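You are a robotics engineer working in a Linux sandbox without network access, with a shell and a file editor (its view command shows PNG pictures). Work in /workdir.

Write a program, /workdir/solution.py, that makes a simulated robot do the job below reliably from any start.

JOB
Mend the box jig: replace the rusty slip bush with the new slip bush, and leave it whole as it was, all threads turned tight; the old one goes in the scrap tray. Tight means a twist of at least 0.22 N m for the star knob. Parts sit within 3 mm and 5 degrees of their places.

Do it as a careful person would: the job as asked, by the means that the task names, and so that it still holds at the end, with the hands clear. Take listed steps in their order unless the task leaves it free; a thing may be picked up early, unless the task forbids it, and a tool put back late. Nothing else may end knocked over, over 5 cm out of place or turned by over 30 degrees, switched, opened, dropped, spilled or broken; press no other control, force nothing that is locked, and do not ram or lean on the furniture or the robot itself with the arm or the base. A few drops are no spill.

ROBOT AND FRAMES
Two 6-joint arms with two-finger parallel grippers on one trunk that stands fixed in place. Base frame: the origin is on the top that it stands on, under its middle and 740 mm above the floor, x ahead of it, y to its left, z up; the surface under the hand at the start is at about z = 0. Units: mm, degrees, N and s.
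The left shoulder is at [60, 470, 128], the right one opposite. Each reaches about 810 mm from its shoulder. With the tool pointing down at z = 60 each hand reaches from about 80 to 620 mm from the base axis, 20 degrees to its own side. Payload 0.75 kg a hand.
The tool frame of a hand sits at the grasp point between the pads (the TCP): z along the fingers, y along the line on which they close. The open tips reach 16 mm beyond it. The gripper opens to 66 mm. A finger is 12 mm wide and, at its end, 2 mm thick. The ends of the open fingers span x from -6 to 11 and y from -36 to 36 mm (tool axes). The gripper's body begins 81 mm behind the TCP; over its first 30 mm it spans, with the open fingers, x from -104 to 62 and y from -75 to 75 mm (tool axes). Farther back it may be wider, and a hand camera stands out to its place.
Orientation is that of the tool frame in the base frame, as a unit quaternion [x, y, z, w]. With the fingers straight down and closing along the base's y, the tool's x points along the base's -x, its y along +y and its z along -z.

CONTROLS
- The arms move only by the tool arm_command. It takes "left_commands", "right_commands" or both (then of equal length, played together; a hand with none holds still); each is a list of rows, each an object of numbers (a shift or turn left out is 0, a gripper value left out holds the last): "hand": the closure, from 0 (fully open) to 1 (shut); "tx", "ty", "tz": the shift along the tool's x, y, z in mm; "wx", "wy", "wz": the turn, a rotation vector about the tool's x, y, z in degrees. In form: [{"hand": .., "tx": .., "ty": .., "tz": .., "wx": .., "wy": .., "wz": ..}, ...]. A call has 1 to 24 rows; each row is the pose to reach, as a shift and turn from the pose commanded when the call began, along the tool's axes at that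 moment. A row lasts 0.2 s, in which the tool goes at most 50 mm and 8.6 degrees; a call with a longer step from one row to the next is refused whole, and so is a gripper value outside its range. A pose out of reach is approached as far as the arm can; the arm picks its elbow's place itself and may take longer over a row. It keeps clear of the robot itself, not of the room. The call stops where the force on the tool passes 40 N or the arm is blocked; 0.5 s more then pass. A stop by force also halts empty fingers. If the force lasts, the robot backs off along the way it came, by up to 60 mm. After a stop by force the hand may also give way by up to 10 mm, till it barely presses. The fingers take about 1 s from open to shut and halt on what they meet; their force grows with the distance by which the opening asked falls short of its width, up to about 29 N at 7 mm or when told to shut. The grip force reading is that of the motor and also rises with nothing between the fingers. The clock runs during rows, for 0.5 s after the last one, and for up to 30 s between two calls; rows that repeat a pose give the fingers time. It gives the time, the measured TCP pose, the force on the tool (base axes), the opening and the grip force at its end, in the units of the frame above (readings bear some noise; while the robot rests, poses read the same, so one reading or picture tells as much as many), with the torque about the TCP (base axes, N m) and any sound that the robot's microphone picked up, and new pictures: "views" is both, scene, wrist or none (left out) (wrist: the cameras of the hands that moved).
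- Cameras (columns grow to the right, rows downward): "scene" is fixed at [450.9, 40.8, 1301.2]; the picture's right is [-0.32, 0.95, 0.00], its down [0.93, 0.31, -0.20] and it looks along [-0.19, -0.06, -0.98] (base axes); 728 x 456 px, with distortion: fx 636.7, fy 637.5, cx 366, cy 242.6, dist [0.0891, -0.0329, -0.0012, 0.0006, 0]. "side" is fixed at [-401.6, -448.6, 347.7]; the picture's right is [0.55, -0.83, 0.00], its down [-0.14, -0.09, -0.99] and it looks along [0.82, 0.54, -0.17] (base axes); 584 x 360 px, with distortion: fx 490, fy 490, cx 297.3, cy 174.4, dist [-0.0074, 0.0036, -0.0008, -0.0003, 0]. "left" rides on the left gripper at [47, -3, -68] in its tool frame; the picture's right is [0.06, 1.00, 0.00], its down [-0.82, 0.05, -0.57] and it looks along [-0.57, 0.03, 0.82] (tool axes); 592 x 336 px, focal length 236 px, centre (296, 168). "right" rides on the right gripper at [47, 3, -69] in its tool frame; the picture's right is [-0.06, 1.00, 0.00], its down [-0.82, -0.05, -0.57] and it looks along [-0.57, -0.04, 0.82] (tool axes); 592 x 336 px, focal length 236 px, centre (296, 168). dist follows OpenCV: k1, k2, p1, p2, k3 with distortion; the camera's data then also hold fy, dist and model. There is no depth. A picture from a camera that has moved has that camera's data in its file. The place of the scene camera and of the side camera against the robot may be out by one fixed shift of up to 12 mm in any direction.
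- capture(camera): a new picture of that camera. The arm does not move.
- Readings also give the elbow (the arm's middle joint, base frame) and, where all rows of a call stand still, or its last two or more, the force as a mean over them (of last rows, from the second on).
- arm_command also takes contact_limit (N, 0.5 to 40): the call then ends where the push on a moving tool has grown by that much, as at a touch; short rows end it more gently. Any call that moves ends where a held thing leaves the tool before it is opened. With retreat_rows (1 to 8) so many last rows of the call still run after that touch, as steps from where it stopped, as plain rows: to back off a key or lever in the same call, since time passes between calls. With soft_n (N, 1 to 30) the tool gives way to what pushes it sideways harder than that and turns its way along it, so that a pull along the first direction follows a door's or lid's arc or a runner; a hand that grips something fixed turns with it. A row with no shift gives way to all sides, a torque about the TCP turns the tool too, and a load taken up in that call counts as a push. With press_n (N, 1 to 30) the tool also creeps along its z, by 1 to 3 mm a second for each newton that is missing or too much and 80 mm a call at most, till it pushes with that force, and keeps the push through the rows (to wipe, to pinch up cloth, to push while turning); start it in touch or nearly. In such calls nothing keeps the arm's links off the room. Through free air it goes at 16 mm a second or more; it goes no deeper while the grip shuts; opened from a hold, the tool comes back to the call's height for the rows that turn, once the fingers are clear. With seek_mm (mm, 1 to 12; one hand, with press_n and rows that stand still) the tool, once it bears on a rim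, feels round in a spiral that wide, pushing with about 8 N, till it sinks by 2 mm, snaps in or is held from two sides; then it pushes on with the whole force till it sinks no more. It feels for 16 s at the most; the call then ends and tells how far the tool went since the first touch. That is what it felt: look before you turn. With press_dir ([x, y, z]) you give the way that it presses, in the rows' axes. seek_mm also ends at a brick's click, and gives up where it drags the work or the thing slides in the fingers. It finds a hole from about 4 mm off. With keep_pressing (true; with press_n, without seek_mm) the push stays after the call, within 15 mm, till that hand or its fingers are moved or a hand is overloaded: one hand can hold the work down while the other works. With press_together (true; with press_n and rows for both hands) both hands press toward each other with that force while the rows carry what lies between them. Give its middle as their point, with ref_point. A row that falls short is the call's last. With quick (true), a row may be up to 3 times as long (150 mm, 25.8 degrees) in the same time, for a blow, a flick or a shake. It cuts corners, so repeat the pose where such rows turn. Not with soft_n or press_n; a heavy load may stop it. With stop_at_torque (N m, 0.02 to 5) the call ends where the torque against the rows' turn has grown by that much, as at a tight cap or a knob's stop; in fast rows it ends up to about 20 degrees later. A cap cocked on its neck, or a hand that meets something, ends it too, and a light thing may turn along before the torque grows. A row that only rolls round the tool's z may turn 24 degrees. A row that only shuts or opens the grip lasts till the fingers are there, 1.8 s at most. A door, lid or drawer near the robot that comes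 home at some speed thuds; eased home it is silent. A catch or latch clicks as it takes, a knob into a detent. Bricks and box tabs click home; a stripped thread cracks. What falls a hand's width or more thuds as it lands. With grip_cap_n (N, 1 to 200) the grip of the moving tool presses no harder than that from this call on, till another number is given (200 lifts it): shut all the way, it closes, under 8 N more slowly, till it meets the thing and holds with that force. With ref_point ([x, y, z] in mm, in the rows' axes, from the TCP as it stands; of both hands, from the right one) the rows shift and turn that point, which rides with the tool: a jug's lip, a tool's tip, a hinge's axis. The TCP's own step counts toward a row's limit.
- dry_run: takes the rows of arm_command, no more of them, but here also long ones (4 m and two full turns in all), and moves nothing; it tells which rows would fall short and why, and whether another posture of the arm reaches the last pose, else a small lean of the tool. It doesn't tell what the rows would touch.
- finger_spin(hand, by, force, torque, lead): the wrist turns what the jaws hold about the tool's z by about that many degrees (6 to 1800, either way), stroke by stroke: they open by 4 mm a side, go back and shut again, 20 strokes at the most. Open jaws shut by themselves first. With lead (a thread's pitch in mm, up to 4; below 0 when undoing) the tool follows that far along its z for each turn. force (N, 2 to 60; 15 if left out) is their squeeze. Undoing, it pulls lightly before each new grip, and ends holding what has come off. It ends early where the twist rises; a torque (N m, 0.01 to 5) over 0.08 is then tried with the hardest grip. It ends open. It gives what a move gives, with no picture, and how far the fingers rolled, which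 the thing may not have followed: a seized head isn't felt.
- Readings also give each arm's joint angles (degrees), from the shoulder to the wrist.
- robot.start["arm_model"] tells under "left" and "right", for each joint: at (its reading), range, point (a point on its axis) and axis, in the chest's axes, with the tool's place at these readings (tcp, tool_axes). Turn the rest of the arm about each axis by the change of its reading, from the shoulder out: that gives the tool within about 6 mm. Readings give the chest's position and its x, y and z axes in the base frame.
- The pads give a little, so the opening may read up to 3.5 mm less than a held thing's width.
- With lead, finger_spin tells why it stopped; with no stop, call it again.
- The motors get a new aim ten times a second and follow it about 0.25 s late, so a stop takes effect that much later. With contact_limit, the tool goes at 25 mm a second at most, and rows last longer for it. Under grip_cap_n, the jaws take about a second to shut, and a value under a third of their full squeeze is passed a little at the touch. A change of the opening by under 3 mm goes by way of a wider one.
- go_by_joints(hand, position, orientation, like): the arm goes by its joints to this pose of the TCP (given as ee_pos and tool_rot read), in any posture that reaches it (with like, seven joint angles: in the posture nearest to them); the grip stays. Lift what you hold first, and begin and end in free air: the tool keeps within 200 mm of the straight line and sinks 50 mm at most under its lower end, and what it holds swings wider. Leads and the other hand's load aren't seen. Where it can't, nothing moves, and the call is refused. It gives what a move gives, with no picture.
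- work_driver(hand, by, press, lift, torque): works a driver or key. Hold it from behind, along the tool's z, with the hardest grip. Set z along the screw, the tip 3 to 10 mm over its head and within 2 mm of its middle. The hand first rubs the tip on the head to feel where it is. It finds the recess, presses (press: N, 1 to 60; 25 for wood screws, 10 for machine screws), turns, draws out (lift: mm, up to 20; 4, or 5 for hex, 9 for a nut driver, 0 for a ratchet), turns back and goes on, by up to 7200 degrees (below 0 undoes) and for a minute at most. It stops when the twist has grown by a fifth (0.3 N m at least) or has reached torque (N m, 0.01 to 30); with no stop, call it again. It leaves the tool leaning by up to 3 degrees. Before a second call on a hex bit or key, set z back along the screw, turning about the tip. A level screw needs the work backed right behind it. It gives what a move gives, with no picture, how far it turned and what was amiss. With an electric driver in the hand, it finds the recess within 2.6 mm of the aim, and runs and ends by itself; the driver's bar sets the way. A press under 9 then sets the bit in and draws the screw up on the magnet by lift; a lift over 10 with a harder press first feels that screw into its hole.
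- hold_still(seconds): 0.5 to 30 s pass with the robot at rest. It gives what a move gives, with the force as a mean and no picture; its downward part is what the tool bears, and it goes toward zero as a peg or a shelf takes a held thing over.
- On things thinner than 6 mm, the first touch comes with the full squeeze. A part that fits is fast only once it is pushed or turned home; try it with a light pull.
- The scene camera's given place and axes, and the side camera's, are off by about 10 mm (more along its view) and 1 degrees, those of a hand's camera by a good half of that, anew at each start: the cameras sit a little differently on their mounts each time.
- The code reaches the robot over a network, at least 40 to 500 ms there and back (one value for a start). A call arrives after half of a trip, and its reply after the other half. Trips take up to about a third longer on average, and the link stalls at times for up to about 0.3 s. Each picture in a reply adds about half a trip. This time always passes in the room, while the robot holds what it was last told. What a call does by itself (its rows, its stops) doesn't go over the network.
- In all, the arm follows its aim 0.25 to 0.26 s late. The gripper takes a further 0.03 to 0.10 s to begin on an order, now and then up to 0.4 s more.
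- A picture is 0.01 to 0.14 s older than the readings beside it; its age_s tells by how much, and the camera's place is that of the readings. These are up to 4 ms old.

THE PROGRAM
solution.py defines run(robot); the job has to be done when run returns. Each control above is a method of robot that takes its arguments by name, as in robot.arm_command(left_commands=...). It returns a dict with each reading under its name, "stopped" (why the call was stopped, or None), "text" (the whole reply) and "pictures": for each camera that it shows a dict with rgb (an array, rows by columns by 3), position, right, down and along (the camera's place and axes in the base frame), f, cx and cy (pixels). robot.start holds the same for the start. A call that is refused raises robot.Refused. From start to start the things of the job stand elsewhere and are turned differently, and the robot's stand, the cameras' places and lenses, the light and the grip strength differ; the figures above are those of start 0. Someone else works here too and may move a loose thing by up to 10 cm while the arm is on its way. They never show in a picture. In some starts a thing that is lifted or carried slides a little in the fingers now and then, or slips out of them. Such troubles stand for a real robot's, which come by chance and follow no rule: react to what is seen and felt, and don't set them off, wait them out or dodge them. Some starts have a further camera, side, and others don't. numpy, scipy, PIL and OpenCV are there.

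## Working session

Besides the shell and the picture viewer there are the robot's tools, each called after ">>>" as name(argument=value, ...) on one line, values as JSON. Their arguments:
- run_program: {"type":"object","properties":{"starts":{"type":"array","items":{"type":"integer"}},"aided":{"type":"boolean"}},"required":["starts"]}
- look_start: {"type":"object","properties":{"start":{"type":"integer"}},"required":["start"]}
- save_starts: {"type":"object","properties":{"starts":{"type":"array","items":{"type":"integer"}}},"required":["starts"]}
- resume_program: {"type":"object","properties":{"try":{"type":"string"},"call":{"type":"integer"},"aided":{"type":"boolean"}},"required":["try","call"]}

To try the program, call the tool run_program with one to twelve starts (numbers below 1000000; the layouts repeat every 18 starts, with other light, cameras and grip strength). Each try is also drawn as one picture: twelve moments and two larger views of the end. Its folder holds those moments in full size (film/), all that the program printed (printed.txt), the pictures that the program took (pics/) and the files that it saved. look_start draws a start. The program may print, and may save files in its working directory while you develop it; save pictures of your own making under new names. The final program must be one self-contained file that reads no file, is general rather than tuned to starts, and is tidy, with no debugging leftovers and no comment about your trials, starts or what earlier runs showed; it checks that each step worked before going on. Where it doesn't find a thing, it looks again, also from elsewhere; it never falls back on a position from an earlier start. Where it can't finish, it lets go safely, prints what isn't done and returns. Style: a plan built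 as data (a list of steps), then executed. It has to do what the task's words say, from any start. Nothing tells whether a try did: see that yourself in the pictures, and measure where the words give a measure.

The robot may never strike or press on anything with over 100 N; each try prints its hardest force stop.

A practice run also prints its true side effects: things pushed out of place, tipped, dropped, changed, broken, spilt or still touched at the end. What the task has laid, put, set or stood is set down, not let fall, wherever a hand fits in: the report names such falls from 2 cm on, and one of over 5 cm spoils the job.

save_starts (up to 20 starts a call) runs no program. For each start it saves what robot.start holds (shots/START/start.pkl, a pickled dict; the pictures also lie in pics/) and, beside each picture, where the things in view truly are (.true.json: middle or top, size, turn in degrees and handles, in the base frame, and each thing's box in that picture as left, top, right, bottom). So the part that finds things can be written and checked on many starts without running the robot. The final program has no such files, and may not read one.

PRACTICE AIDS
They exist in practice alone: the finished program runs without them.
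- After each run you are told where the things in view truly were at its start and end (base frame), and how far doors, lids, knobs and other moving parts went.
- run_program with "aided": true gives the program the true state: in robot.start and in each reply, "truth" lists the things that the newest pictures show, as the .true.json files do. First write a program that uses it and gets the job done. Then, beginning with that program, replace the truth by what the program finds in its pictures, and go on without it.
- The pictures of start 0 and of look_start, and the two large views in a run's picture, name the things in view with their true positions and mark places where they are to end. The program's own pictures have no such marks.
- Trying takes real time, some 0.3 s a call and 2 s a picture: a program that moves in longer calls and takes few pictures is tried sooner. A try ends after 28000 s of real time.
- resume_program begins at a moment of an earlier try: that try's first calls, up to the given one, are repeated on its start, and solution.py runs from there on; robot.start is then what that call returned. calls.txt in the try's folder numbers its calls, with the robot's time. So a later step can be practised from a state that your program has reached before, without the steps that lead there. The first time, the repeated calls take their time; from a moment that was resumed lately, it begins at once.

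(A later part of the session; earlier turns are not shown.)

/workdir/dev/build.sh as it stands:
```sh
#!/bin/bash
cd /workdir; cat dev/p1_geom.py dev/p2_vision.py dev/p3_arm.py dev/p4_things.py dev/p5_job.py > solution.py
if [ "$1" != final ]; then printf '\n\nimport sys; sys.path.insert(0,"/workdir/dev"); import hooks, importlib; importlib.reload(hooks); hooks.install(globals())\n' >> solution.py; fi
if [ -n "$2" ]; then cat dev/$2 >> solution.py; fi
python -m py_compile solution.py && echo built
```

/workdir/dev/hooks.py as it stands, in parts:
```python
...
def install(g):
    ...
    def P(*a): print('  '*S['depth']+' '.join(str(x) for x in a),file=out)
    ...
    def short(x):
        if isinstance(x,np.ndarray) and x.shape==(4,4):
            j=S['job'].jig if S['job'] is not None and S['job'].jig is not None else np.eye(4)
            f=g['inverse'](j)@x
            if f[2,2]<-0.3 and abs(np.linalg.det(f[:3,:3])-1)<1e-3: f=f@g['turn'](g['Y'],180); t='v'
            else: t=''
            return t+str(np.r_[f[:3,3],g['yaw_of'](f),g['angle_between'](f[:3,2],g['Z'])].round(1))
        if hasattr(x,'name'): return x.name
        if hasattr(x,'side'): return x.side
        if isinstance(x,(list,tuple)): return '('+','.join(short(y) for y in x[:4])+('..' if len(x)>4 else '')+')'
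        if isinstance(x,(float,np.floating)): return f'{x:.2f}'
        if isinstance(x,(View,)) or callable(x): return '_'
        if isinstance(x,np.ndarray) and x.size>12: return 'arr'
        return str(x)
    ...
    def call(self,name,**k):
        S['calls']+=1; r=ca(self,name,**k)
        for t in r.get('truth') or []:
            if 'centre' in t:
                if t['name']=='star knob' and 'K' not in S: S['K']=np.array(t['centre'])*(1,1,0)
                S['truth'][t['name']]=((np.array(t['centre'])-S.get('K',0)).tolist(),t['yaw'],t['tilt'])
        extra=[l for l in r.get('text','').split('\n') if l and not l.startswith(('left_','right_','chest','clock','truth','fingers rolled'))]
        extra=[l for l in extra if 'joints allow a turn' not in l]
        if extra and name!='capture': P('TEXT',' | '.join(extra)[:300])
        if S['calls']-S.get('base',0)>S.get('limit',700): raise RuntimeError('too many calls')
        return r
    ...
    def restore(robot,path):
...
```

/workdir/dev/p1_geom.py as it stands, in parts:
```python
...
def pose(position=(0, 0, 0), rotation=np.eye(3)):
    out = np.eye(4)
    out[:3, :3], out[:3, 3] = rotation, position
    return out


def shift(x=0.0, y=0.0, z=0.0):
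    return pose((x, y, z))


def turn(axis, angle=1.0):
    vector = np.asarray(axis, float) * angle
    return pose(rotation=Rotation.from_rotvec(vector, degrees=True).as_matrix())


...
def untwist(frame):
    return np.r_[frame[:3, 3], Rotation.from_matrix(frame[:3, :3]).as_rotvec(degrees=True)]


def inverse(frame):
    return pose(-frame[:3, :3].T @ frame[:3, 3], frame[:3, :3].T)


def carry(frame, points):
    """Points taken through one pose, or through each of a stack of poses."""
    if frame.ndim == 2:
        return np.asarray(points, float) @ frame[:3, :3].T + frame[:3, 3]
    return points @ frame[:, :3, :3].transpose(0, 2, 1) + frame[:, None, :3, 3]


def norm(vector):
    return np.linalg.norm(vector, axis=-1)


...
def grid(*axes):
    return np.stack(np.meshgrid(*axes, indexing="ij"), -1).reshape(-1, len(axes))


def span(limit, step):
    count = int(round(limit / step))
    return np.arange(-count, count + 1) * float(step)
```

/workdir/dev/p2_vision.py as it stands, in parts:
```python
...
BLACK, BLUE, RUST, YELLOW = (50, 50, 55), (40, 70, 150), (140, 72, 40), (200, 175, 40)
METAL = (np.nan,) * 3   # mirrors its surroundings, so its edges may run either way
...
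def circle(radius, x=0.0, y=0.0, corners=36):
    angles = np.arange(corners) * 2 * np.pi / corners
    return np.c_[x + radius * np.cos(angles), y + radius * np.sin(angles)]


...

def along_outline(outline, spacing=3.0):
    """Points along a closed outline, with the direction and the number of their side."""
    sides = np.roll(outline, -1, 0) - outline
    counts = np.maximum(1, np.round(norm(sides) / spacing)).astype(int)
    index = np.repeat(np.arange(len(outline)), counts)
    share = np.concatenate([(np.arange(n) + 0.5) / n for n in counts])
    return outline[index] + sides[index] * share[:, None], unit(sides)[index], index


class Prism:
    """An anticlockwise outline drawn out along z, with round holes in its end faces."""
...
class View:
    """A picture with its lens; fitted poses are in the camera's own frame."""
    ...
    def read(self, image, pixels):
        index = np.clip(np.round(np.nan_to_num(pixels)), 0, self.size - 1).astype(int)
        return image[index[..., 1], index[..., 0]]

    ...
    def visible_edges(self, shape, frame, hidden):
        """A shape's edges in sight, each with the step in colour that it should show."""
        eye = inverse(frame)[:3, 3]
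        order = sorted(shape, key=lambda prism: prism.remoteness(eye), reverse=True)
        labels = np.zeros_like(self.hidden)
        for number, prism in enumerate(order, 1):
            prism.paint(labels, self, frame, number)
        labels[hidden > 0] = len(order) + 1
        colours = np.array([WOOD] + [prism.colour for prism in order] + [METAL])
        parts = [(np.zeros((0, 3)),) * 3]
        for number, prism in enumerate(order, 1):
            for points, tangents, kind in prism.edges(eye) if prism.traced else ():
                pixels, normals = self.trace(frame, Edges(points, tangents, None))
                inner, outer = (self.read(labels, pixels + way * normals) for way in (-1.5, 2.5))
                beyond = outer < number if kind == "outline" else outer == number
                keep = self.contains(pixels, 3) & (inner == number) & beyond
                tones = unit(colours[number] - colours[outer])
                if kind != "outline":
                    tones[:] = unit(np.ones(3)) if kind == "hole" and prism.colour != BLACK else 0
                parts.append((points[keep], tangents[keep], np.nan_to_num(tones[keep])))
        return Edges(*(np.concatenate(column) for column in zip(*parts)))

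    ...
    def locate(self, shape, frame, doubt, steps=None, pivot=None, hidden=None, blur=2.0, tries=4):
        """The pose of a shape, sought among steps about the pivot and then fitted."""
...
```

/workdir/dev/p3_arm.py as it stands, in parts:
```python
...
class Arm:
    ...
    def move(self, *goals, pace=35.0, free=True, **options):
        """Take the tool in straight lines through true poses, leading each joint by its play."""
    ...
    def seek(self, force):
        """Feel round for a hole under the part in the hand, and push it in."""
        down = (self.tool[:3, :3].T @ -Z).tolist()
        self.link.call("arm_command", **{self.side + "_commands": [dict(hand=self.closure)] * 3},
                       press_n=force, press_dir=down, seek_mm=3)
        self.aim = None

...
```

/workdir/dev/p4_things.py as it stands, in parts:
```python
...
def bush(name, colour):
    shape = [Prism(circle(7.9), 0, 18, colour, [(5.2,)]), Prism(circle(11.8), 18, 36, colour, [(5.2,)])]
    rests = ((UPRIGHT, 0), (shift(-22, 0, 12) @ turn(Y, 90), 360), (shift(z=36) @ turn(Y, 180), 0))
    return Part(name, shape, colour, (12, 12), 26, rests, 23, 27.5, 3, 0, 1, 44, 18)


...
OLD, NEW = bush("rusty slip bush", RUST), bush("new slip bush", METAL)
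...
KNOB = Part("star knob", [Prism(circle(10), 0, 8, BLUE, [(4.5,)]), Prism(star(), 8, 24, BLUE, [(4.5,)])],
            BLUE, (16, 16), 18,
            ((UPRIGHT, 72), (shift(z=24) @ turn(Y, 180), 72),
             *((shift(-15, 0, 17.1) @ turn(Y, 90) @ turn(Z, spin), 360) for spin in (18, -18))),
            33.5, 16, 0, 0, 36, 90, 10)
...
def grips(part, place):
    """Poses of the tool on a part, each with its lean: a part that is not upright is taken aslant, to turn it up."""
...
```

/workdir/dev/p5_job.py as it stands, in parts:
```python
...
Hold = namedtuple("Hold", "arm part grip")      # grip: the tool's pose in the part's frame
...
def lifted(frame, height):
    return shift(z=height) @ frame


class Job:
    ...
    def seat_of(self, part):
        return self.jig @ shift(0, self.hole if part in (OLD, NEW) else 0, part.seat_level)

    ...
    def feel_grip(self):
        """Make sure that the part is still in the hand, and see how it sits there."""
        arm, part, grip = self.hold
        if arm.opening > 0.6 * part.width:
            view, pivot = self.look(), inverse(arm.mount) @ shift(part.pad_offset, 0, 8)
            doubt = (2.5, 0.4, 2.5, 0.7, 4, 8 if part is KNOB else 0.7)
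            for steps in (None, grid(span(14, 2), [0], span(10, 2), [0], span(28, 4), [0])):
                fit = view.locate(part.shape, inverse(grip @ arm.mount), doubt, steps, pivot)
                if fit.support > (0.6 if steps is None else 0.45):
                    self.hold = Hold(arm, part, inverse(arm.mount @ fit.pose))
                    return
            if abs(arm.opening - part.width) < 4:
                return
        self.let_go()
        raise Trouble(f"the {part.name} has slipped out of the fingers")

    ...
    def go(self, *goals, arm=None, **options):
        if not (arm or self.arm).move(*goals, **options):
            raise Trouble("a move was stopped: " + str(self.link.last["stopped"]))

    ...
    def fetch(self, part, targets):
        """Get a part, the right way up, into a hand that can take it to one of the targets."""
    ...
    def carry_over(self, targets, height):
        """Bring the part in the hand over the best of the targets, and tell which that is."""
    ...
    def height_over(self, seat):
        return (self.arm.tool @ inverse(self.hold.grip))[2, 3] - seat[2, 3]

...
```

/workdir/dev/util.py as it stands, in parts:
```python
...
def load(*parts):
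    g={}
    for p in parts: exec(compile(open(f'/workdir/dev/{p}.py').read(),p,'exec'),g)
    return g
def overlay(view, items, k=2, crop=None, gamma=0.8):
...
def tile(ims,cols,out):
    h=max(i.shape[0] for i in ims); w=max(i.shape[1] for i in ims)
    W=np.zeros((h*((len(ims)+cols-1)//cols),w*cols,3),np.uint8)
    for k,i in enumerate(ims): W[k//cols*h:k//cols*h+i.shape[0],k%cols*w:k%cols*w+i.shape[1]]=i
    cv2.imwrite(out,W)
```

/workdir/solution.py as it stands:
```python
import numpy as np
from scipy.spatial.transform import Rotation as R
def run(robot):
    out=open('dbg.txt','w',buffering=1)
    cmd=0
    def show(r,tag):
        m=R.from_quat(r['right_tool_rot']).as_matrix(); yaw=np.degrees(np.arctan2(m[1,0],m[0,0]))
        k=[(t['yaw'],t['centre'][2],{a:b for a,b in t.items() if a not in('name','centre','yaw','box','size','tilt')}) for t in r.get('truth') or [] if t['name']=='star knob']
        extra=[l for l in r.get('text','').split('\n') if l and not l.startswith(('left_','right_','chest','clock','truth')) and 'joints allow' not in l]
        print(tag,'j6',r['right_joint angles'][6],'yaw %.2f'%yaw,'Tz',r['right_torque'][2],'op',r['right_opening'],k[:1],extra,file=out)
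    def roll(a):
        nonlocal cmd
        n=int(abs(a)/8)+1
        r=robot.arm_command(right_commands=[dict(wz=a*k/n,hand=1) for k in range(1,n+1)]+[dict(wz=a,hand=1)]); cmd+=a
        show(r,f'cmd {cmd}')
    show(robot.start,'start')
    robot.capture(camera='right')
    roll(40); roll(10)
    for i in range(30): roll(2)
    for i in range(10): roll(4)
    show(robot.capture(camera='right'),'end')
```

```bash
cd /workdir; cut -c1-220 runs/011_start10/dbg.txt
```

```text
start j6 -62.5 yaw -55.97 Tz 0.09 op 33.4 [(-91.0, 102.0, {'foot_top_z': [90.0, 114.0]})] []
cmd 40 j6 -22.7 yaw -95.98 Tz 0.09 op 33.4 [(-131.0, 102.0, {'foot_top_z': [90.0, 114.0]})] []
cmd 50 j6 -12.7 yaw -105.92 Tz 0.1 op 33.4 [(-141.0, 102.0, {'foot_top_z': [90.0, 114.0]})] []
cmd 52 j6 -10.8 yaw -107.64 Tz 0.11 op 33.4 [(-143.0, 102.0, {'foot_top_z': [90.0, 114.0]})] []
cmd 54 j6 -8.9 yaw -109.61 Tz 0.09 op 33.4 [(-145.0, 102.0, {'foot_top_z': [90.0, 114.0]})] []
cmd 56 j6 -6.8 yaw -111.83 Tz 0.1 op 33.4 [(-147.0, 102.0, {'foot_top_z': [90.0, 114.0]})] []
cmd 58 j6 -4.9 yaw -113.74 Tz 0.08 op 33.4 [(-149.0, 102.0, {'foot_top_z': [90.0, 114.0]})] []
cmd 60 j6 -2.9 yaw -115.65 Tz 0.11 op 33.4 [(-151.0, 102.0, {'foot_top_z': [90.0, 114.0]})] []
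cmd 62 j6 -0.8 yaw -117.71 Tz 0.12 op 33.4 [(-153.0, 102.0, {'foot_top_z': [90.0, 114.0]})] []
cmd 64 j6 1.0 yaw -119.56 Tz 0.15 op 33.4 [(-155.0, 102.0, {'foot_top_z': [90.0, 114.0]})] []
cmd 66 j6 2.8 yaw -121.40 Tz 0.14 op 33.4 [(-157.0, 102.0, {'foot_top_z': [90.0, 114.0]})] []
cmd 68 j6 4.5 yaw -123.10 Tz 0.18 op 33.4 [(-159.0, 102.0, {'foot_top_z': [90.0, 114.0]})] []
cmd 70 j6 6.7 yaw -125.30 Tz 0.17 op 33.4 [(-161.0, 102.0, {'foot_top_z': [90.0, 114.0]})] []
cmd 72 j6 8.8 yaw -127.36 Tz 0.22 op 33.4 [(-163.0, 102.0, {'foot_top_z': [90.0, 114.0]})] []
cmd 74 j6 10.4 yaw -129.00 Tz 0.21 op 33.4 [(-165.0, 102.0, {'foot_top_z': [90.0, 114.0]})] []
cmd 76 j6 12.4 yaw -131.05 Tz 0.26 op 33.4 [(-166.0, 102.0, {'foot_top_z': [90.0, 114.0]})] []
cmd 78 j6 14.3 yaw -132.94 Tz 0.28 op 33.4 [(-168.0, 102.0, {'foot_top_z': [90.0, 114.0]})] []
cmd 80 j6 16.1 yaw -134.69 Tz 0.29 op 33.4 [(-170.0, 102.0, {'foot_top_z': [90.0, 114.0]})] []
cmd 82 j6 18.2 yaw -136.80 Tz 0.36 op 33.4 [(-172.0, 102.0, {'foot_top_z': [90.0, 114.0]})] []
cmd 84 j6 20.1 yaw -138.61 Tz 0.37 op 33.4 [(-174.0, 102.0, {'foot_top_z': [90.0, 114.0]})] []
cmd 86 j6 22.2 yaw -140.72 Tz 0.36 op 33.4 [(-176.0, 102.0, {'foot_top_z': [90.0, 114.0]})] []
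cmd 88 j6 23.7 yaw -142.27 Tz 0.35 op 33.4 [(-178.0, 102.0, {'foot_top_z': [90.0, 114.0]})] []
cmd 90 j6 25.9 yaw -144.45 Tz 0.38 op 33.4 [(-180.0, 102.0, {'foot_top_z': [90.0, 114.0]})] []
cmd 92 j6 27.8 yaw -146.26 Tz 0.4 op 33.4 [(178.0, 102.0, {'foot_top_z': [90.0, 114.0]})] []
cmd 94 j6 29.6 yaw -148.18 Tz 0.42 op 33.4 [(177.0, 102.0, {'foot_top_z': [90.0, 114.0]})] []
cmd 96 j6 31.7 yaw -150.30 Tz 0.46 op 33.4 [(175.0, 102.0, {'foot_top_z': [90.0, 114.0]})] []
cmd 98 j6 33.6 yaw -152.19 Tz 0.48 op 33.4 [(173.0, 102.0, {'foot_top_z': [90.0, 114.0]})] []
cmd 100 j6 35.7 yaw -154.22 Tz 0.53 op 33.4 [(171.0, 102.0, {'foot_top_z': [90.0, 114.0]})] []
cmd 102 j6 37.6 yaw -156.20 Tz 0.53 op 33.4 [(169.0, 102.0, {'foot_top_z': [90.0, 114.0]})] []
cmd 104 j6 39.4 yaw -157.84 Tz 0.55 op 33.4 [(167.0, 102.0, {'foot_top_z': [90.0, 114.0]})] []
cmd 106 j6 41.1 yaw -159.60 Tz 0.55 op 33.4 [(166.0, 102.0, {'foot_top_z': [90.0, 114.0]})] []
cmd 108 j6 43.2 yaw -161.80 Tz 0.6 op 33.4 [(164.0, 102.0, {'foot_top_z': [90.0, 114.0]})] []
cmd 110 j6 44.9 yaw -163.43 Tz 0.63 op 33.4 [(162.0, 102.0, {'foot_top_z': [90.0, 114.0]})] []
cmd 114 j6 48.9 yaw -167.48 Tz 0.69 op 33.4 [(159.0, 102.0, {'foot_top_z': [90.0, 114.0]})] []
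cmd 118 j6 52.8 yaw -171.28 Tz 0.68 op 33.4 [(155.0, 102.0, {'foot_top_z': [90.0, 114.0]})] []
cmd 122 j6 56.5 yaw -174.96 Tz 0.77 op 33.4 [(152.0, 102.0, {'foot_top_z': [90.0, 114.0]})] []
cmd 126 j6 60.9 yaw -179.32 Tz 0.68 op 33.8 [(152.0, 102.0, {'foot_top_z': [90.0, 114.0]})] []
cmd 130 j6 64.8 yaw 176.78 Tz 0.71 op 34.2 [(151.0, 102.0, {'foot_top_z': [90.0, 114.0]})] []
cmd 134 j6 69.1 yaw 172.53 Tz 0.65 op 34.6 [(151.0, 102.0, {'foot_top_z': [90.0, 114.0]})] []
cmd 138 j6 74.2 yaw 167.47 Tz 0.36 op 34.2 [(151.0, 102.0, {'foot_top_z': [90.0, 114.0]})] []
cmd 142 j6 77.5 yaw 164.11 Tz 0.45 op 33.8 [(150.0, 102.0, {'foot_top_z': [90.0, 114.0]})] []
cmd 146 j6 81.8 yaw 159.94 Tz 0.4 op 33.4 [(150.0, 102.0, {'foot_top_z': [90.0, 114.0]})] []
cmd 150 j6 85.9 yaw 155.96 Tz 0.48 op 33.1 [(150.0, 102.0, {'foot_top_z': [90.0, 114.0]})] []
```

```bash
cd /workdir; cat > /tmp/a.py <<'E'
import sys; sys.path.insert(0,'/workdir/dev')
from util import *
log=pickle.load(open('runs/010_start10/log.pkl','rb'))
ims=[]
for i,l in enumerate(log):
    if l['hold'] and 'bush' in l['hold'][0]: print(i,l['tag'],l['hold'][0])
for i in (24,25,29,30,40,41,42,28):
    im=log[i]['pic']['rgb'][80:200,230:350,::-1]
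    ims.append(cv2.resize(im,None,fx=3,fy=3,interpolation=cv2.INTER_CUBIC))
tile(ims,4,'/tmp/m.png')
print([t for t in log[29]['truth'] if 'new' in t['name']])
E
python /tmp/a.py
```

```text
24 #137 rusty slip bush
25 #140 rusty slip bush
29 #157 new slip bush
30 #160 new slip bush
31 #163 new slip bush
32 #174 new slip bush
33 #187 new slip bush
34 #199 new slip bush
35 #214 new slip bush
36 #224 new slip bush
40 #240 new slip bush
41 #243 new slip bush
42 #248 new slip bush
[{'name': 'new slip bush', 'centre': [155.0, -207.0, 46.0], 'size': [24.0, 24.0, 36.0], 'yaw': 102.0, 'tilt': 0, 'foot_top_z': [28.0, 64.0]}]
```

View /tmp/m.png

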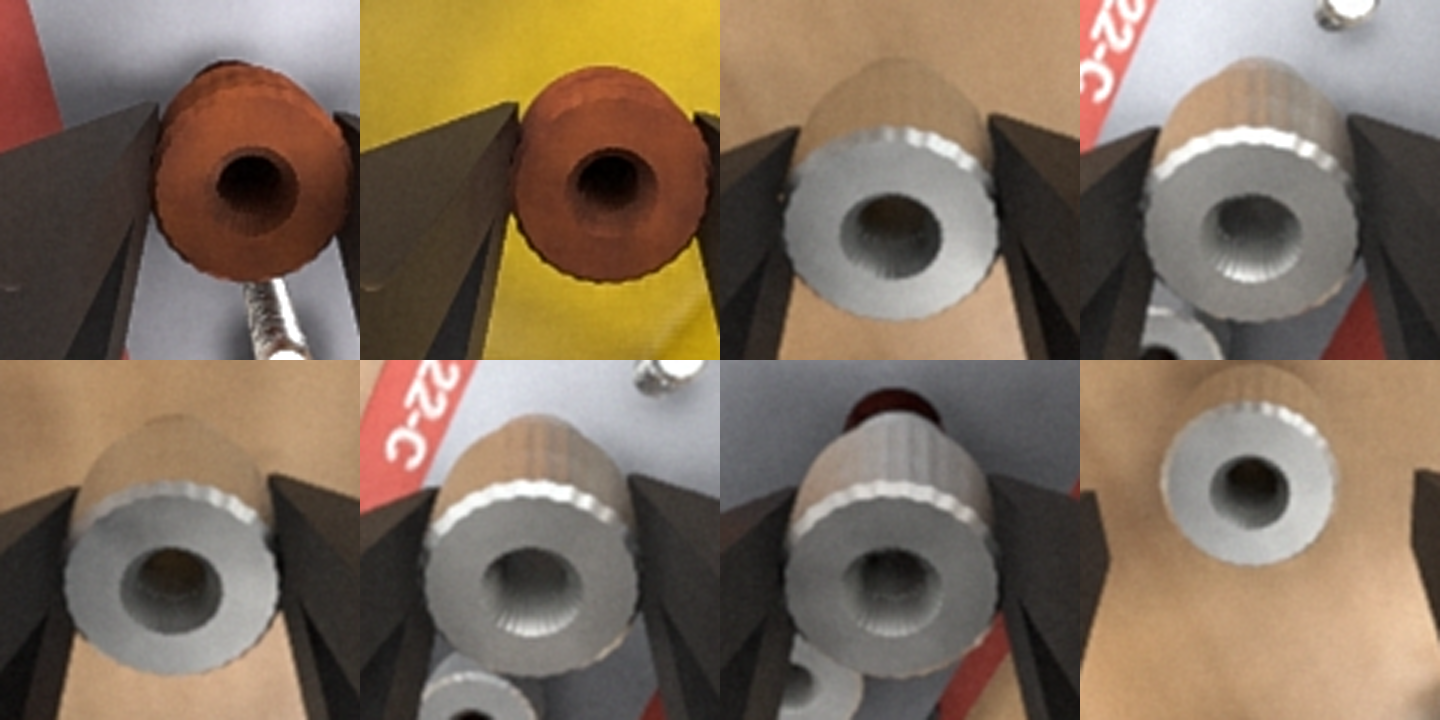

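```bash
cd /workdir; cat > /tmp/a.py <<'E'
import sys; sys.path.insert(0,'/workdir/dev')
from util import *
g=load('p1_geom','p2_vision','p3_arm','p4_things'); globals().update(g)
log=pickle.load(open('runs/010_start10/log.pkl','rb'))
def mk(rt,rh,hc,rb,rs,col):
    return [Prism(circle(rs),0,18,col,[(rb,)]),Prism(circle(rh),18,36-hc,col),Prism(circle(rt),36-hc,36,col,[(rb,)])]
def run(par,idx=(24,25,29,30,31,32,33,36,40,41,42),show=False,doubt=(2.5,0.4,2.5,0.7,6,0.7)):
    res=[];ims=[]
    for i in idx:
        l=log[i]; v=View(l['pic']); v.hidden=l['hidden']; old='rusty' in l['hold'][0]
        part=OLD if old else NEW
        grip=[x for x,_ in grips(part,np.eye(4))][1 if old else 0]
        if old: grip=l['hold'][1]
        shape=mk(*par,part.colour); pivot=inverse(l['mount'])@shift(3,0,8)
        f=v.locate(shape,inverse(grip@l['mount']),doubt,None,pivot)
        h=untwist(l['mount']@f.pose@turn(Y,180)); top=carry(l['mount']@f.pose,(0,0,36))
        res.append(np.r_[f.support,f.count,h[:3],h[4],top])
        if show: ims.append(overlay(v,[(f.pose,v.visible_edges(shape,f.pose,v.hidden))],3,(240,80,350,200)))
    if show: tile(ims,4,'/tmp/m.png')
    return np.array(res)
for par in [(10.8,11.8,1,5.2,7.9),(10.8,12,1.2,5.2,8),(11,12,1,5.2,8),(10.6,11.8,1.2,5.1,8),(11,11.8,1.5,5.2,8),(11.2,12,1.2,5.2,8),(11,11.8,1.2,5.3,8),(10.8,11.6,1.5,5.1,8),(11.2,11.8,1.5,5.3,8)]:
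    r=run(par); print(par,r[2:].mean(0),'tilt sd',r[2:,5].std().round(2),'| old',r[:2].mean(0)[[0,2,4,5]])
print(run((11,11.8,1.5,5.2,8),show=True))
E
python /tmp/a.py
```

```text
(10.8, 11.8, 1, 5.2, 7.9) [ 0.66 47.56  3.18 -0.06 32.13 -1.57  4.17  0.11 -3.85] tilt sd 0.96 | old [  0.68  -2.55  33.   -13.26]
(10.8, 12, 1.2, 5.2, 8) [ 0.65 47.11  2.65 -0.09 33.09 -1.85  3.81  0.01 -2.88] tilt sd 1.1 | old [  0.69  -3.02  33.35 -13.59]
(11, 12, 1, 5.2, 8) [ 0.63 43.78  2.85  0.04 32.55 -2.    4.1   0.13 -3.42] tilt sd 1.23 | old [  0.68  -3.17  33.81 -13.58]
(10.6, 11.8, 1.2, 5.1, 8) [ 0.65 48.33  2.9  -0.11 32.42 -1.75  4.    0.03 -3.56] tilt sd 1.01 | old [  0.69  -2.55  32.63 -13.56]
(11, 11.8, 1.5, 5.2, 8) [ 0.61 44.44  3.01 -0.05 32.54 -1.71  4.08  0.11 -3.43] tilt sd 1.21 | old [  0.68  -2.67  33.51 -13.13]
(11.2, 12, 1.2, 5.2, 8) [ 0.62 43.22  2.77 -0.06 33.08 -1.69  3.83  0.08 -2.89] tilt sd 1.18 | old [  0.71  -3.3   34.34 -13.49]
(11, 11.8, 1.2, 5.3, 8) [ 0.6  42.78  3.04 -0.03 32.41 -1.83  4.19  0.1  -3.57] tilt sd 1.19 | old [  0.74  -2.61  33.88 -12.63]
(10.8, 11.6, 1.5, 5.1, 8) [ 0.59 44.67  3.14 -0.06 32.2  -1.63  4.16  0.08 -3.78] tilt sd 1.05 | old [  0.7   -2.1   32.41 -13.18]
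(11.2, 11.8, 1.5, 5.3, 8) [ 0.59 41.11  2.99 -0.05 32.82 -1.66  4.03  0.08 -3.16] tilt sd 1.37 | old [  0.73  -2.72  34.49 -12.41]
[[  0.69  44.    -2.61  -0.22  33.58 -13.14   5.57  -0.35  -1.48]
 [  0.68  45.    -2.72  -0.23  33.45 -13.12   5.45  -0.37  -1.61]
 [  0.69  55.     4.11   0.03  32.71   0.93   3.53   0.07  -3.29]
 [  0.56  40.     2.96  -0.11  31.84  -2.43   4.49   0.11  -4.13]
 [  0.54  38.     3.01  -0.06  31.79  -2.36   4.49   0.23  -4.18]
 [  0.56  40.     2.88   0.09  31.65  -2.81   4.65   0.21  -4.3 ]
 [  0.61  43.     1.99  -0.21  32.99  -2.6    3.63  -0.09  -2.98]
 [  0.65  44.     2.42   0.05  32.41  -3.     4.31   0.07  -3.54]
 [  0.67  51.     3.2   -0.02  33.29  -0.99   3.82   0.06  -2.7 ]
 [  0.59  44.     2.97  -0.18  33.41  -1.33   3.8    0.1   -2.58]
 [  0.58  45.     3.5   -0.06  32.81  -0.75   3.97   0.24  -3.18]]
```

View /tmp/m.png

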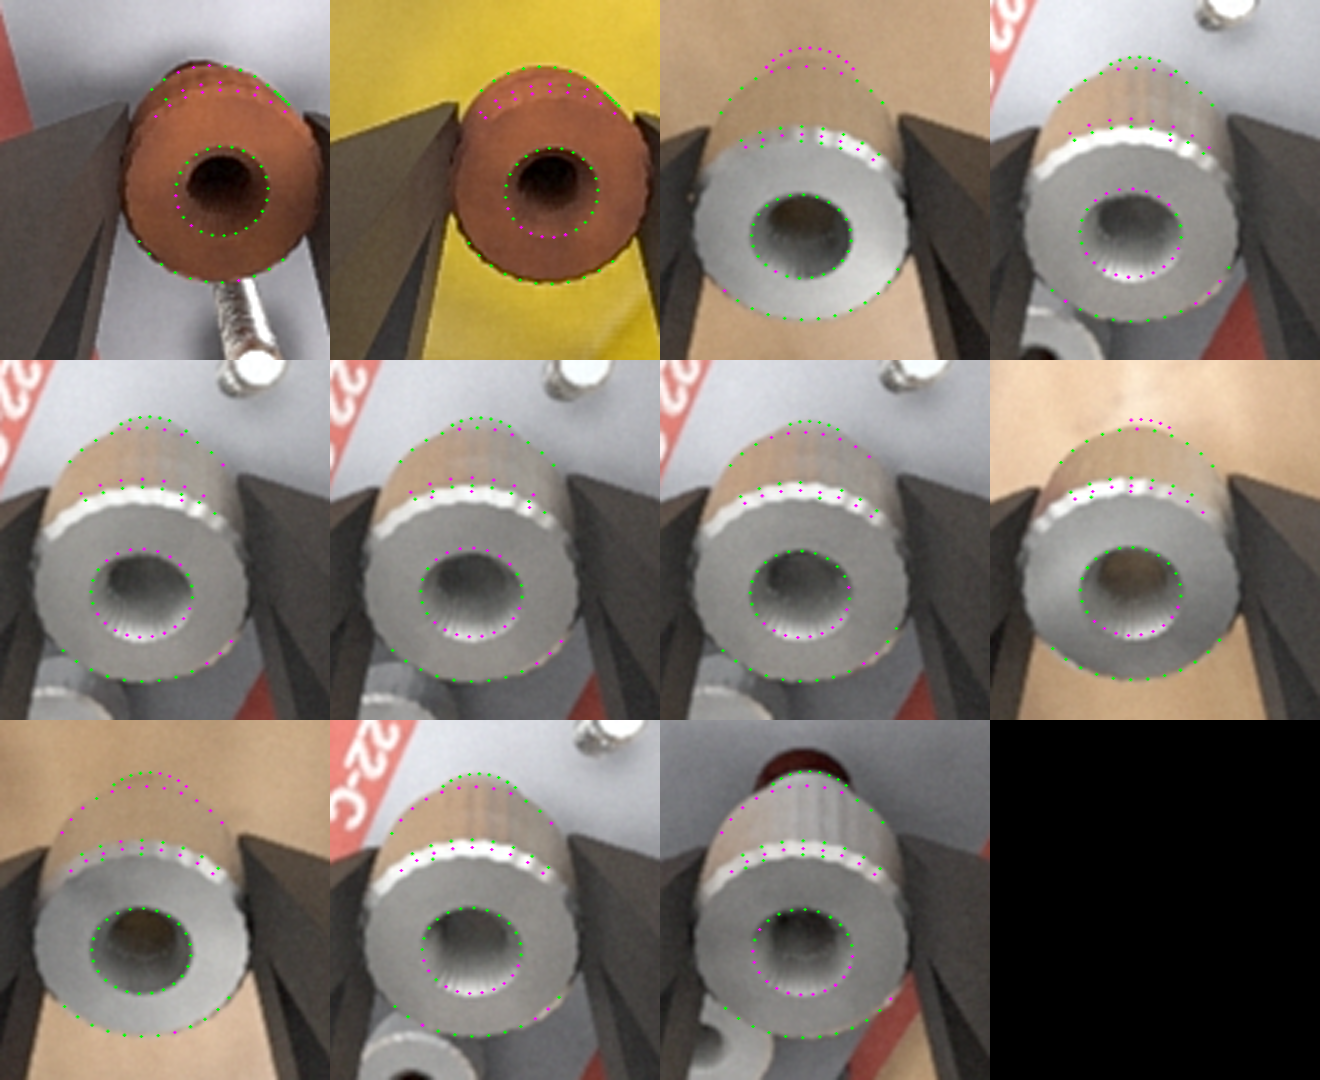

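```bash
cd /workdir; python - <<'E'
p='dev/p2_vision.py'; s=open(p).read()
s=s.replace("""kind == "hole" and prism.colour != BLACK else 0""","""kind == "hole" and prism.colour not in (BLACK, METAL) else 0""")
s=s.replace("""def along_outline(outline, spacing=3.0):""","""def along_outline(outline, spacing=3.0):""")
open(p,'w').write(s)
E
cat > /tmp/a.py <<'E'
import sys; sys.path.insert(0,'/workdir/dev')
from util import *
g=load('p1_geom','p2_vision','p3_arm','p4_things'); globals().update(g)
log=pickle.load(open('runs/010_start10/log.pkl','rb'))
def mk(rt,rh,hc,rb,rs,col):
    return [Prism(circle(rs),0,18,col,[(rb,)]),Prism(circle(rh),18,36-hc,col),Prism(circle(rt),36-hc,36,col,[(rb,)])]
V={}
def run(par,idx=(24,25,29,30,31,32,33,36,40,41,42),show=False,doubt=(2.5,0.4,2.5,0.7,6,0.7)):
    res=[];ims=[]
    for i in idx:
        l=log[i]
        if i not in V: V[i]=View(l['pic']); V[i].hidden=cv2.erode(l['hidden'],np.ones((17,17),np.uint8))
        v=V[i]; old='rusty' in l['hold'][0]
        part=OLD if old else NEW
        grip=[x for x,_ in grips(part,np.eye(4))][1 if old else 0]
        if old: grip=l['hold'][1]
        shape=mk(*par,part.colour); pivot=inverse(l['mount'])@shift(3,0,8)
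        f=v.locate(shape,inverse(grip@l['mount']),doubt,None,pivot)
        h=untwist(l['mount']@f.pose@turn(Y,180)); top=carry(l['mount']@f.pose,(0,0,36))
        res.append(np.r_[f.support,f.count,h[:3],h[4],top])
        if show: ims.append(overlay(v,[(f.pose,v.visible_edges(shape,f.pose,v.hidden))],3,(240,80,350,200)))
    if show: tile(ims,4,'/tmp/m.png')
    return np.array(res)
import itertools
R=[]
for rt,rh,hc,rb in itertools.product((10.3,10.6,10.9),(11.6,11.9),(0.9,1.2),(4.9,5.2)):
    par=(rt,rh,hc,rb,8)
    r=run(par); R.append((r[:,0].mean(),par)); print(par,r[2:].mean(0),'tilt sd',r[2:,5].std().round(2),'| old',r[:2].mean(0)[[0,2,4,5]])
print(max(R)); print(run(max(R)[1],show=True))
E
python /tmp/a.py
```

```text
(10.3, 11.6, 0.9, 4.9, 8) [ 0.7  73.33  3.81 -0.04 30.26 -2.11  5.14  0.19 -5.71] tilt sd 1.03 | old [  0.64  -2.17  32.4  -13.32]
(10.3, 11.6, 0.9, 5.2, 8) [ 0.73 77.78  3.71  0.07 30.63 -1.96  4.94  0.25 -5.34] tilt sd 1.13 | old [  0.68  -2.21  33.81 -12.35]
(10.3, 11.6, 1.2, 4.9, 8) [ 0.67 70.56  3.83 -0.02 30.34 -1.86  5.    0.18 -5.64] tilt sd 1.06 | old [  0.66  -2.12  32.3  -13.29]
(10.3, 11.6, 1.2, 5.2, 8) [ 0.72 74.67  3.68  0.09 30.78 -1.81  4.82  0.25 -5.2 ] tilt sd 1.15 | old [  0.67  -2.16  33.54 -12.43]
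(10.3, 11.9, 0.9, 4.9, 8) [ 0.61 67.11  3.06 -0.08 32.04 -1.86  4.23  0.03 -3.93] tilt sd 0.71 | old [  0.57  -3.09  34.1  -13.31]
(10.3, 11.9, 0.9, 5.2, 8) [ 0.73 78.56  3.27 -0.09 31.19 -2.05  4.56  0.14 -4.78] tilt sd 1.07 | old [  0.58  -3.27  35.4  -12.79]
(10.3, 11.9, 1.2, 4.9, 8) [ 0.64 68.22  3.32 -0.06 31.32 -1.72  4.4   0.03 -4.66] tilt sd 0.81 | old [  0.59  -2.97  33.94 -13.18]
(10.3, 11.9, 1.2, 5.2, 8) [ 0.75 80.44  3.25 -0.09 31.42 -1.81  4.39  0.09 -4.56] tilt sd 0.99 | old [  0.62  -3.2   35.01 -12.92]
(10.6, 11.6, 0.9, 4.9, 8) [ 0.63 62.22  3.61  0.08 30.93 -2.13  4.95  0.22 -5.04] tilt sd 1.08 | old [  0.67  -2.12  32.65 -12.98]
(10.6, 11.6, 0.9, 5.2, 8) [ 0.7  69.89  3.71  0.1  30.83 -1.86  4.87  0.26 -5.14] tilt sd 1.16 | old [  0.72  -2.03  33.08 -12.41]
(10.6, 11.6, 1.2, 4.9, 8) [ 0.6  58.78  3.68  0.06 30.88 -1.85  4.84  0.22 -5.09] tilt sd 1.17 | old [  0.67  -2.01  32.24 -13.05]
(10.6, 11.6, 1.2, 5.2, 8) [ 0.69 67.78  3.8   0.11 30.99 -1.52  4.76  0.25 -4.99] tilt sd 1.03 | old [  0.74  -1.98  32.94 -12.39]
(10.6, 11.9, 0.9, 4.9, 8) [ 0.65 66.33  3.29 -0.08 31.67 -1.53  4.25  0.1  -4.31] tilt sd 0.98 | old [  0.64  -3.04  33.85 -13.46]
(10.6, 11.9, 0.9, 5.2, 8) [ 0.79 81.33  3.26 -0.09 31.7  -1.61  4.28  0.14 -4.28] tilt sd 1.0 | old [  0.69  -3.16  34.82 -12.94]
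(10.6, 11.9, 1.2, 4.9, 8) [ 0.66 66.78  3.41 -0.09 31.51 -1.26  4.2   0.11 -4.48] tilt sd 1.05 | old [  0.65  -2.99  33.64 -13.53]
(10.6, 11.9, 1.2, 5.2, 8) [ 0.78 79.33  3.25 -0.08 31.85 -1.42  4.15  0.12 -4.14] tilt sd 0.97 | old [  0.71  -3.13  34.81 -12.87]
(10.9, 11.6, 0.9, 4.9, 8) [ 0.6  56.89  3.48  0.04 31.4  -2.44  5.01  0.09 -4.56] tilt sd 1.23 | old [  0.64  -2.18  32.59 -13.23]
(10.9, 11.6, 0.9, 5.2, 8) [ 0.63 59.67  3.77  0.11 31.29 -1.69  4.83  0.16 -4.68] tilt sd 1.39 | old [  0.68  -2.07  32.97 -12.63]
(10.9, 11.6, 1.2, 4.9, 8) [ 0.61 58.11  3.54  0.06 31.26 -2.57  5.16  0.09 -4.7 ] tilt sd 1.41 | old [  0.65  -2.11  32.6  -13.09]
(10.9, 11.6, 1.2, 5.2, 8) [ 0.64 61.89  3.6   0.06 31.44 -1.76  4.71  0.14 -4.53] tilt sd 1.44 | old [  0.67  -2.08  32.97 -12.65]
(10.9, 11.9, 0.9, 4.9, 8) [ 0.61 58.89  3.06 -0.03 32.28 -1.79  4.19  0.05 -3.7 ] tilt sd 0.88 | old [  0.62  -2.9   33.95 -13.  ]
(10.9, 11.9, 0.9, 5.2, 8) [ 0.74 71.11  3.26 -0.09 31.95 -1.51  4.21  0.1  -4.04] tilt sd 1.08 | old [  0.74  -2.95  34.25 -12.81]
(10.9, 11.9, 1.2, 4.9, 8) [ 0.57 53.89  3.14 -0.01 32.13 -1.87  4.32  0.06 -3.84] tilt sd 1.26 | old [  0.66  -2.88  33.86 -13.03]
(10.9, 11.9, 1.2, 5.2, 8) [ 0.73 70.67  3.2  -0.08 32.14 -1.36  4.06  0.09 -3.85] tilt sd 1.08 | old [  0.72  -2.89  33.96 -12.93]
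(np.float64(0.7736382454055253), (10.6, 11.9, 0.9, 5.2, 8))
[[  0.71  73.    -3.01  -0.09  34.33 -13.17   5.19  -0.23  -0.73]
 [  0.67  72.    -3.3   -0.03  35.32 -12.7    4.62  -0.15   0.2 ]
 [  0.74  79.     3.73   0.05  31.98  -0.33   3.94   0.08  -4.02]
 [  0.83  85.     3.18  -0.15  31.43  -1.42   4.07   0.14  -4.55]
 [  0.8   83.     3.16  -0.15  31.55  -1.32   3.99   0.14  -4.44]
 [  0.78  79.     2.99  -0.09  31.61  -1.71   4.06   0.07  -4.38]
 [  0.82  80.     2.51  -0.08  31.55  -2.81   4.28   0.09  -4.41]
 [  0.81  80.     2.37   0.05  31.44  -3.67   4.67   0.16  -4.49]
 [  0.77  82.     4.04  -0.13  32.31  -0.5    4.36   0.12  -3.68]
 [  0.8   82.     3.46  -0.15  31.91  -1.67   4.51   0.18  -4.07]
 [  0.8   82.     3.94  -0.18  31.5   -1.07   4.62   0.26  -4.49]]
```

View /tmp/m.png

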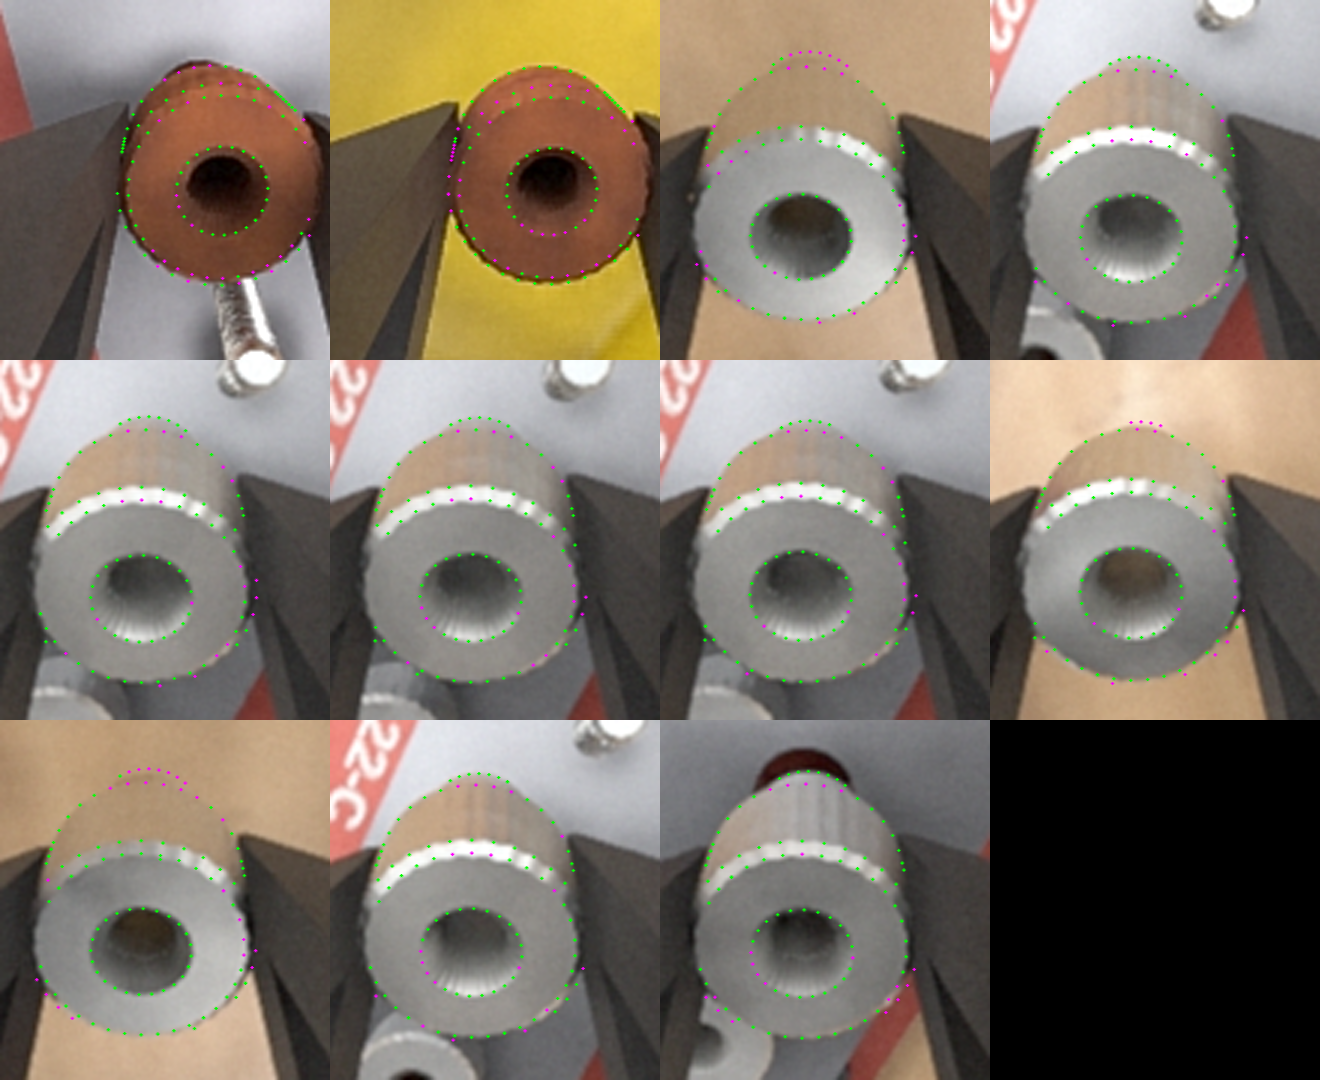

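```bash
cd /workdir; python - <<'E'
p='dev/p4_things.py'; s=open(p).read()
s=s.replace("""    shape = [Prism(circle(7.9), 0, 18, colour, [(5.2,)]), Prism(circle(11.8), 18, 36, colour, [(5.2,)])]
""","""    shape = [Prism(circle(8), 0, 18, colour, [(4,)]), Prism(circle(12), 18, 34.9, colour),
             Prism(circle(10.75), 34.9, 36, colour, [(5.25,)])]
""")
open(p,'w').write(s)
p='dev/p5_job.py'; s=open(p).read()
s=s.replace("""            doubt = (2.5, 0.4, 2.5, 0.7, 4, 8 if part is KNOB else 0.7)
            for steps in (None, grid(span(14, 2), [0], span(10, 2), [0], span(28, 4), [0])):
                fit = view.locate(part.shape, inverse(grip @ arm.mount), doubt, steps, pivot)
                if fit.support > (0.6 if steps is None else 0.45):
                    self.hold = Hold(arm, part, inverse(arm.mount @ fit.pose))
                    return
""","""            view.hidden = cv2.erode(view.hidden, np.ones((17, 17), np.uint8))
            doubt = (2.5, 0.4, 2.5, 0.7, 4, 8 if part is KNOB else 0.7)
            fit = view.locate(part.shape, inverse(grip @ arm.mount), doubt, None, pivot)
            if fit.support < 0.68:
                steps = grid(span(14, 2), [0], span(10, 2), [0], span(28, 4), [0])
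                other = view.locate(part.shape, inverse(grip @ arm.mount), doubt, steps, pivot)
                fit = other if other.support > fit.support + 0.1 else fit
            if fit.support > 0.45:
                self.hold = Hold(arm, part, inverse(arm.mount @ fit.pose))
                return
""")
open(p,'w').write(s)
p='dev/hooks.py'; s=open(p).read()
s=s.replace("""        extra=[l for l in r.get('text'""","""        j=S['job']
        if j is not None and j.hold and name!='capture' and 'K' in S:
            t=[t for t in r.get('truth') or [] if t['name']==j.hold.part.name and 'centre' in t]
            if t:
                c=g['carry'](g['inverse'](g['inverse'](j.jig)@j.hold.arm.tool),np.array(t[0]['centre'])-S['K']); key=j.hold.part.name
                tl=t[0]['tilt']; o=S.get('inhand')
                if o and o[0]==key and o[3]==S['calls']-1-S.get('ncap',0) and (np.linalg.norm(c-o[1])>2.5): P('SLIDE?',key,o[1],'->',c,'tilt',o[2],'->',tl)
                S['inhand']=(key,c,tl,S['calls']); S['ncap']=0
        elif name=='capture': S['ncap']=S.get('ncap',0)+1
        extra=[l for l in r.get('text'""")
open(p,'w').write(s)
E
cat > dev/x1.py <<'E'
def experiment(robot):
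    job=restore(robot,'/workdir/runs/010_start10/state_6.pkl'); part=NEW
    job.fetch(part, lambda: [job.seat_of(part)])
    arm=job.arm
    seat=job.carry_over([job.seat_of(part)], part.entry+20)
    for dx,dy,f in [(0.7,0,7),(0,1,7),(-1.2,0,7),(0,-1.6,7),(2,0,7),(-1.5,1.5,7),(0,3,7),(-3,0,7),(1.5,-1.5,4),(2,2,12)]:
        DBG('==== offset',dx,dy,f)
        s=shift(dx,dy)@seat
        arm.move(lifted(s@job.hold.grip, part.entry+12),pace=8)
        job.feel_grip()
        arm.move(lifted(s@job.hold.grip, part.entry+4),pace=3)
        arm.move(lifted(s@job.hold.grip, part.entry-4),pace=1.5,free=False)
        DBG('height',job.height_over(seat),S['truth'][part.name])
        if job.height_over(seat)>part.entry-2:
            arm.seek(f)
            DBG('height after seek',job.height_over(seat),S['truth'][part.name],job.link.last['clock'])
        job.go(lifted(arm.tool, part.entry + 16 - job.height_over(seat)), pace=4, free=False)
E
dev/build.sh dev x1.py
```

```text
built
```

>>> resume_program(try="runs/010_start10", call=229, aided=true)

```text
start 10: the program ran to its end; ended at 561 s after 77 calls; force stops 0; side effects: slip bush is still touched; picture: runs/012_start10/film.png
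truly, at the start (base frame, mm): slip bush middle [322.0, 52.0, 62.0], turned -90.0 degrees; slip bush middle [322.0, 12.0, 62.0], turned -90.0 degrees; new slip bush middle [156.0, -207.0, 18.0], turned 101.0 degrees; slip bush middle [322.0, -92.0, 62.0], turned -90.0 degrees; keeper bar middle [322.0, -20.0, 85.0], turned -90.0 degrees; star knob middle [322.0, -20.0, 102.0], turned -90.0 degrees; rusty slip bush middle [322.0, -52.0, 62.0], turned -90.0 degrees; scrap tray top [292.0, 250.0, 4.0], turned -90.0 degrees; scrap tray middle [292.0, 250.0, 18.0], turned -90.0 degrees; leaflet middle [570.0, -104.0, 133.0], turned -97.0 degrees
truly, at the end (base frame, mm): slip bush middle [322.0, 52.0, 62.0], turned -90.0 degrees; slip bush middle [322.0, 12.0, 62.0], turned -90.0 degrees; new slip bush middle [321.0, -53.0, 93.0], turned -108.0 degrees; slip bush middle [322.0, -92.0, 62.0], turned -90.0 degrees; keeper bar middle [170.0, -24.0, 5.0], turned -110.0 degrees; star knob middle [203.0, -102.0, 12.0], turned -36.0 degrees; rusty slip bush middle [293.0, 248.0, 22.0], turned 135.0 degrees; scrap tray top [292.0, 250.0, 4.0], turned -90.0 degrees; leaflet middle [570.0, -104.0, 133.0], turned -97.0 degrees; dust cap middle [304.0, 635.0, 9.0], turned 0.0 degrees; scrap tray middle [292.0, 250.0, 18.0], turned -90.0 degrees; dust cap middle [366.0, 635.0, 9.0], turned 0.0 degrees; dust cap middle [242.0, 635.0, 9.0], turned 0.0 degrees; cream clamp block middle [257.0, 744.0, 8.0], turned -90.0 degrees; cream clamp block middle [423.0, 744.0, 8.0], turned -90.0 degrees; brown clamp block middle [257.0, 798.0, 12.0], turned -90.0 degrees
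```

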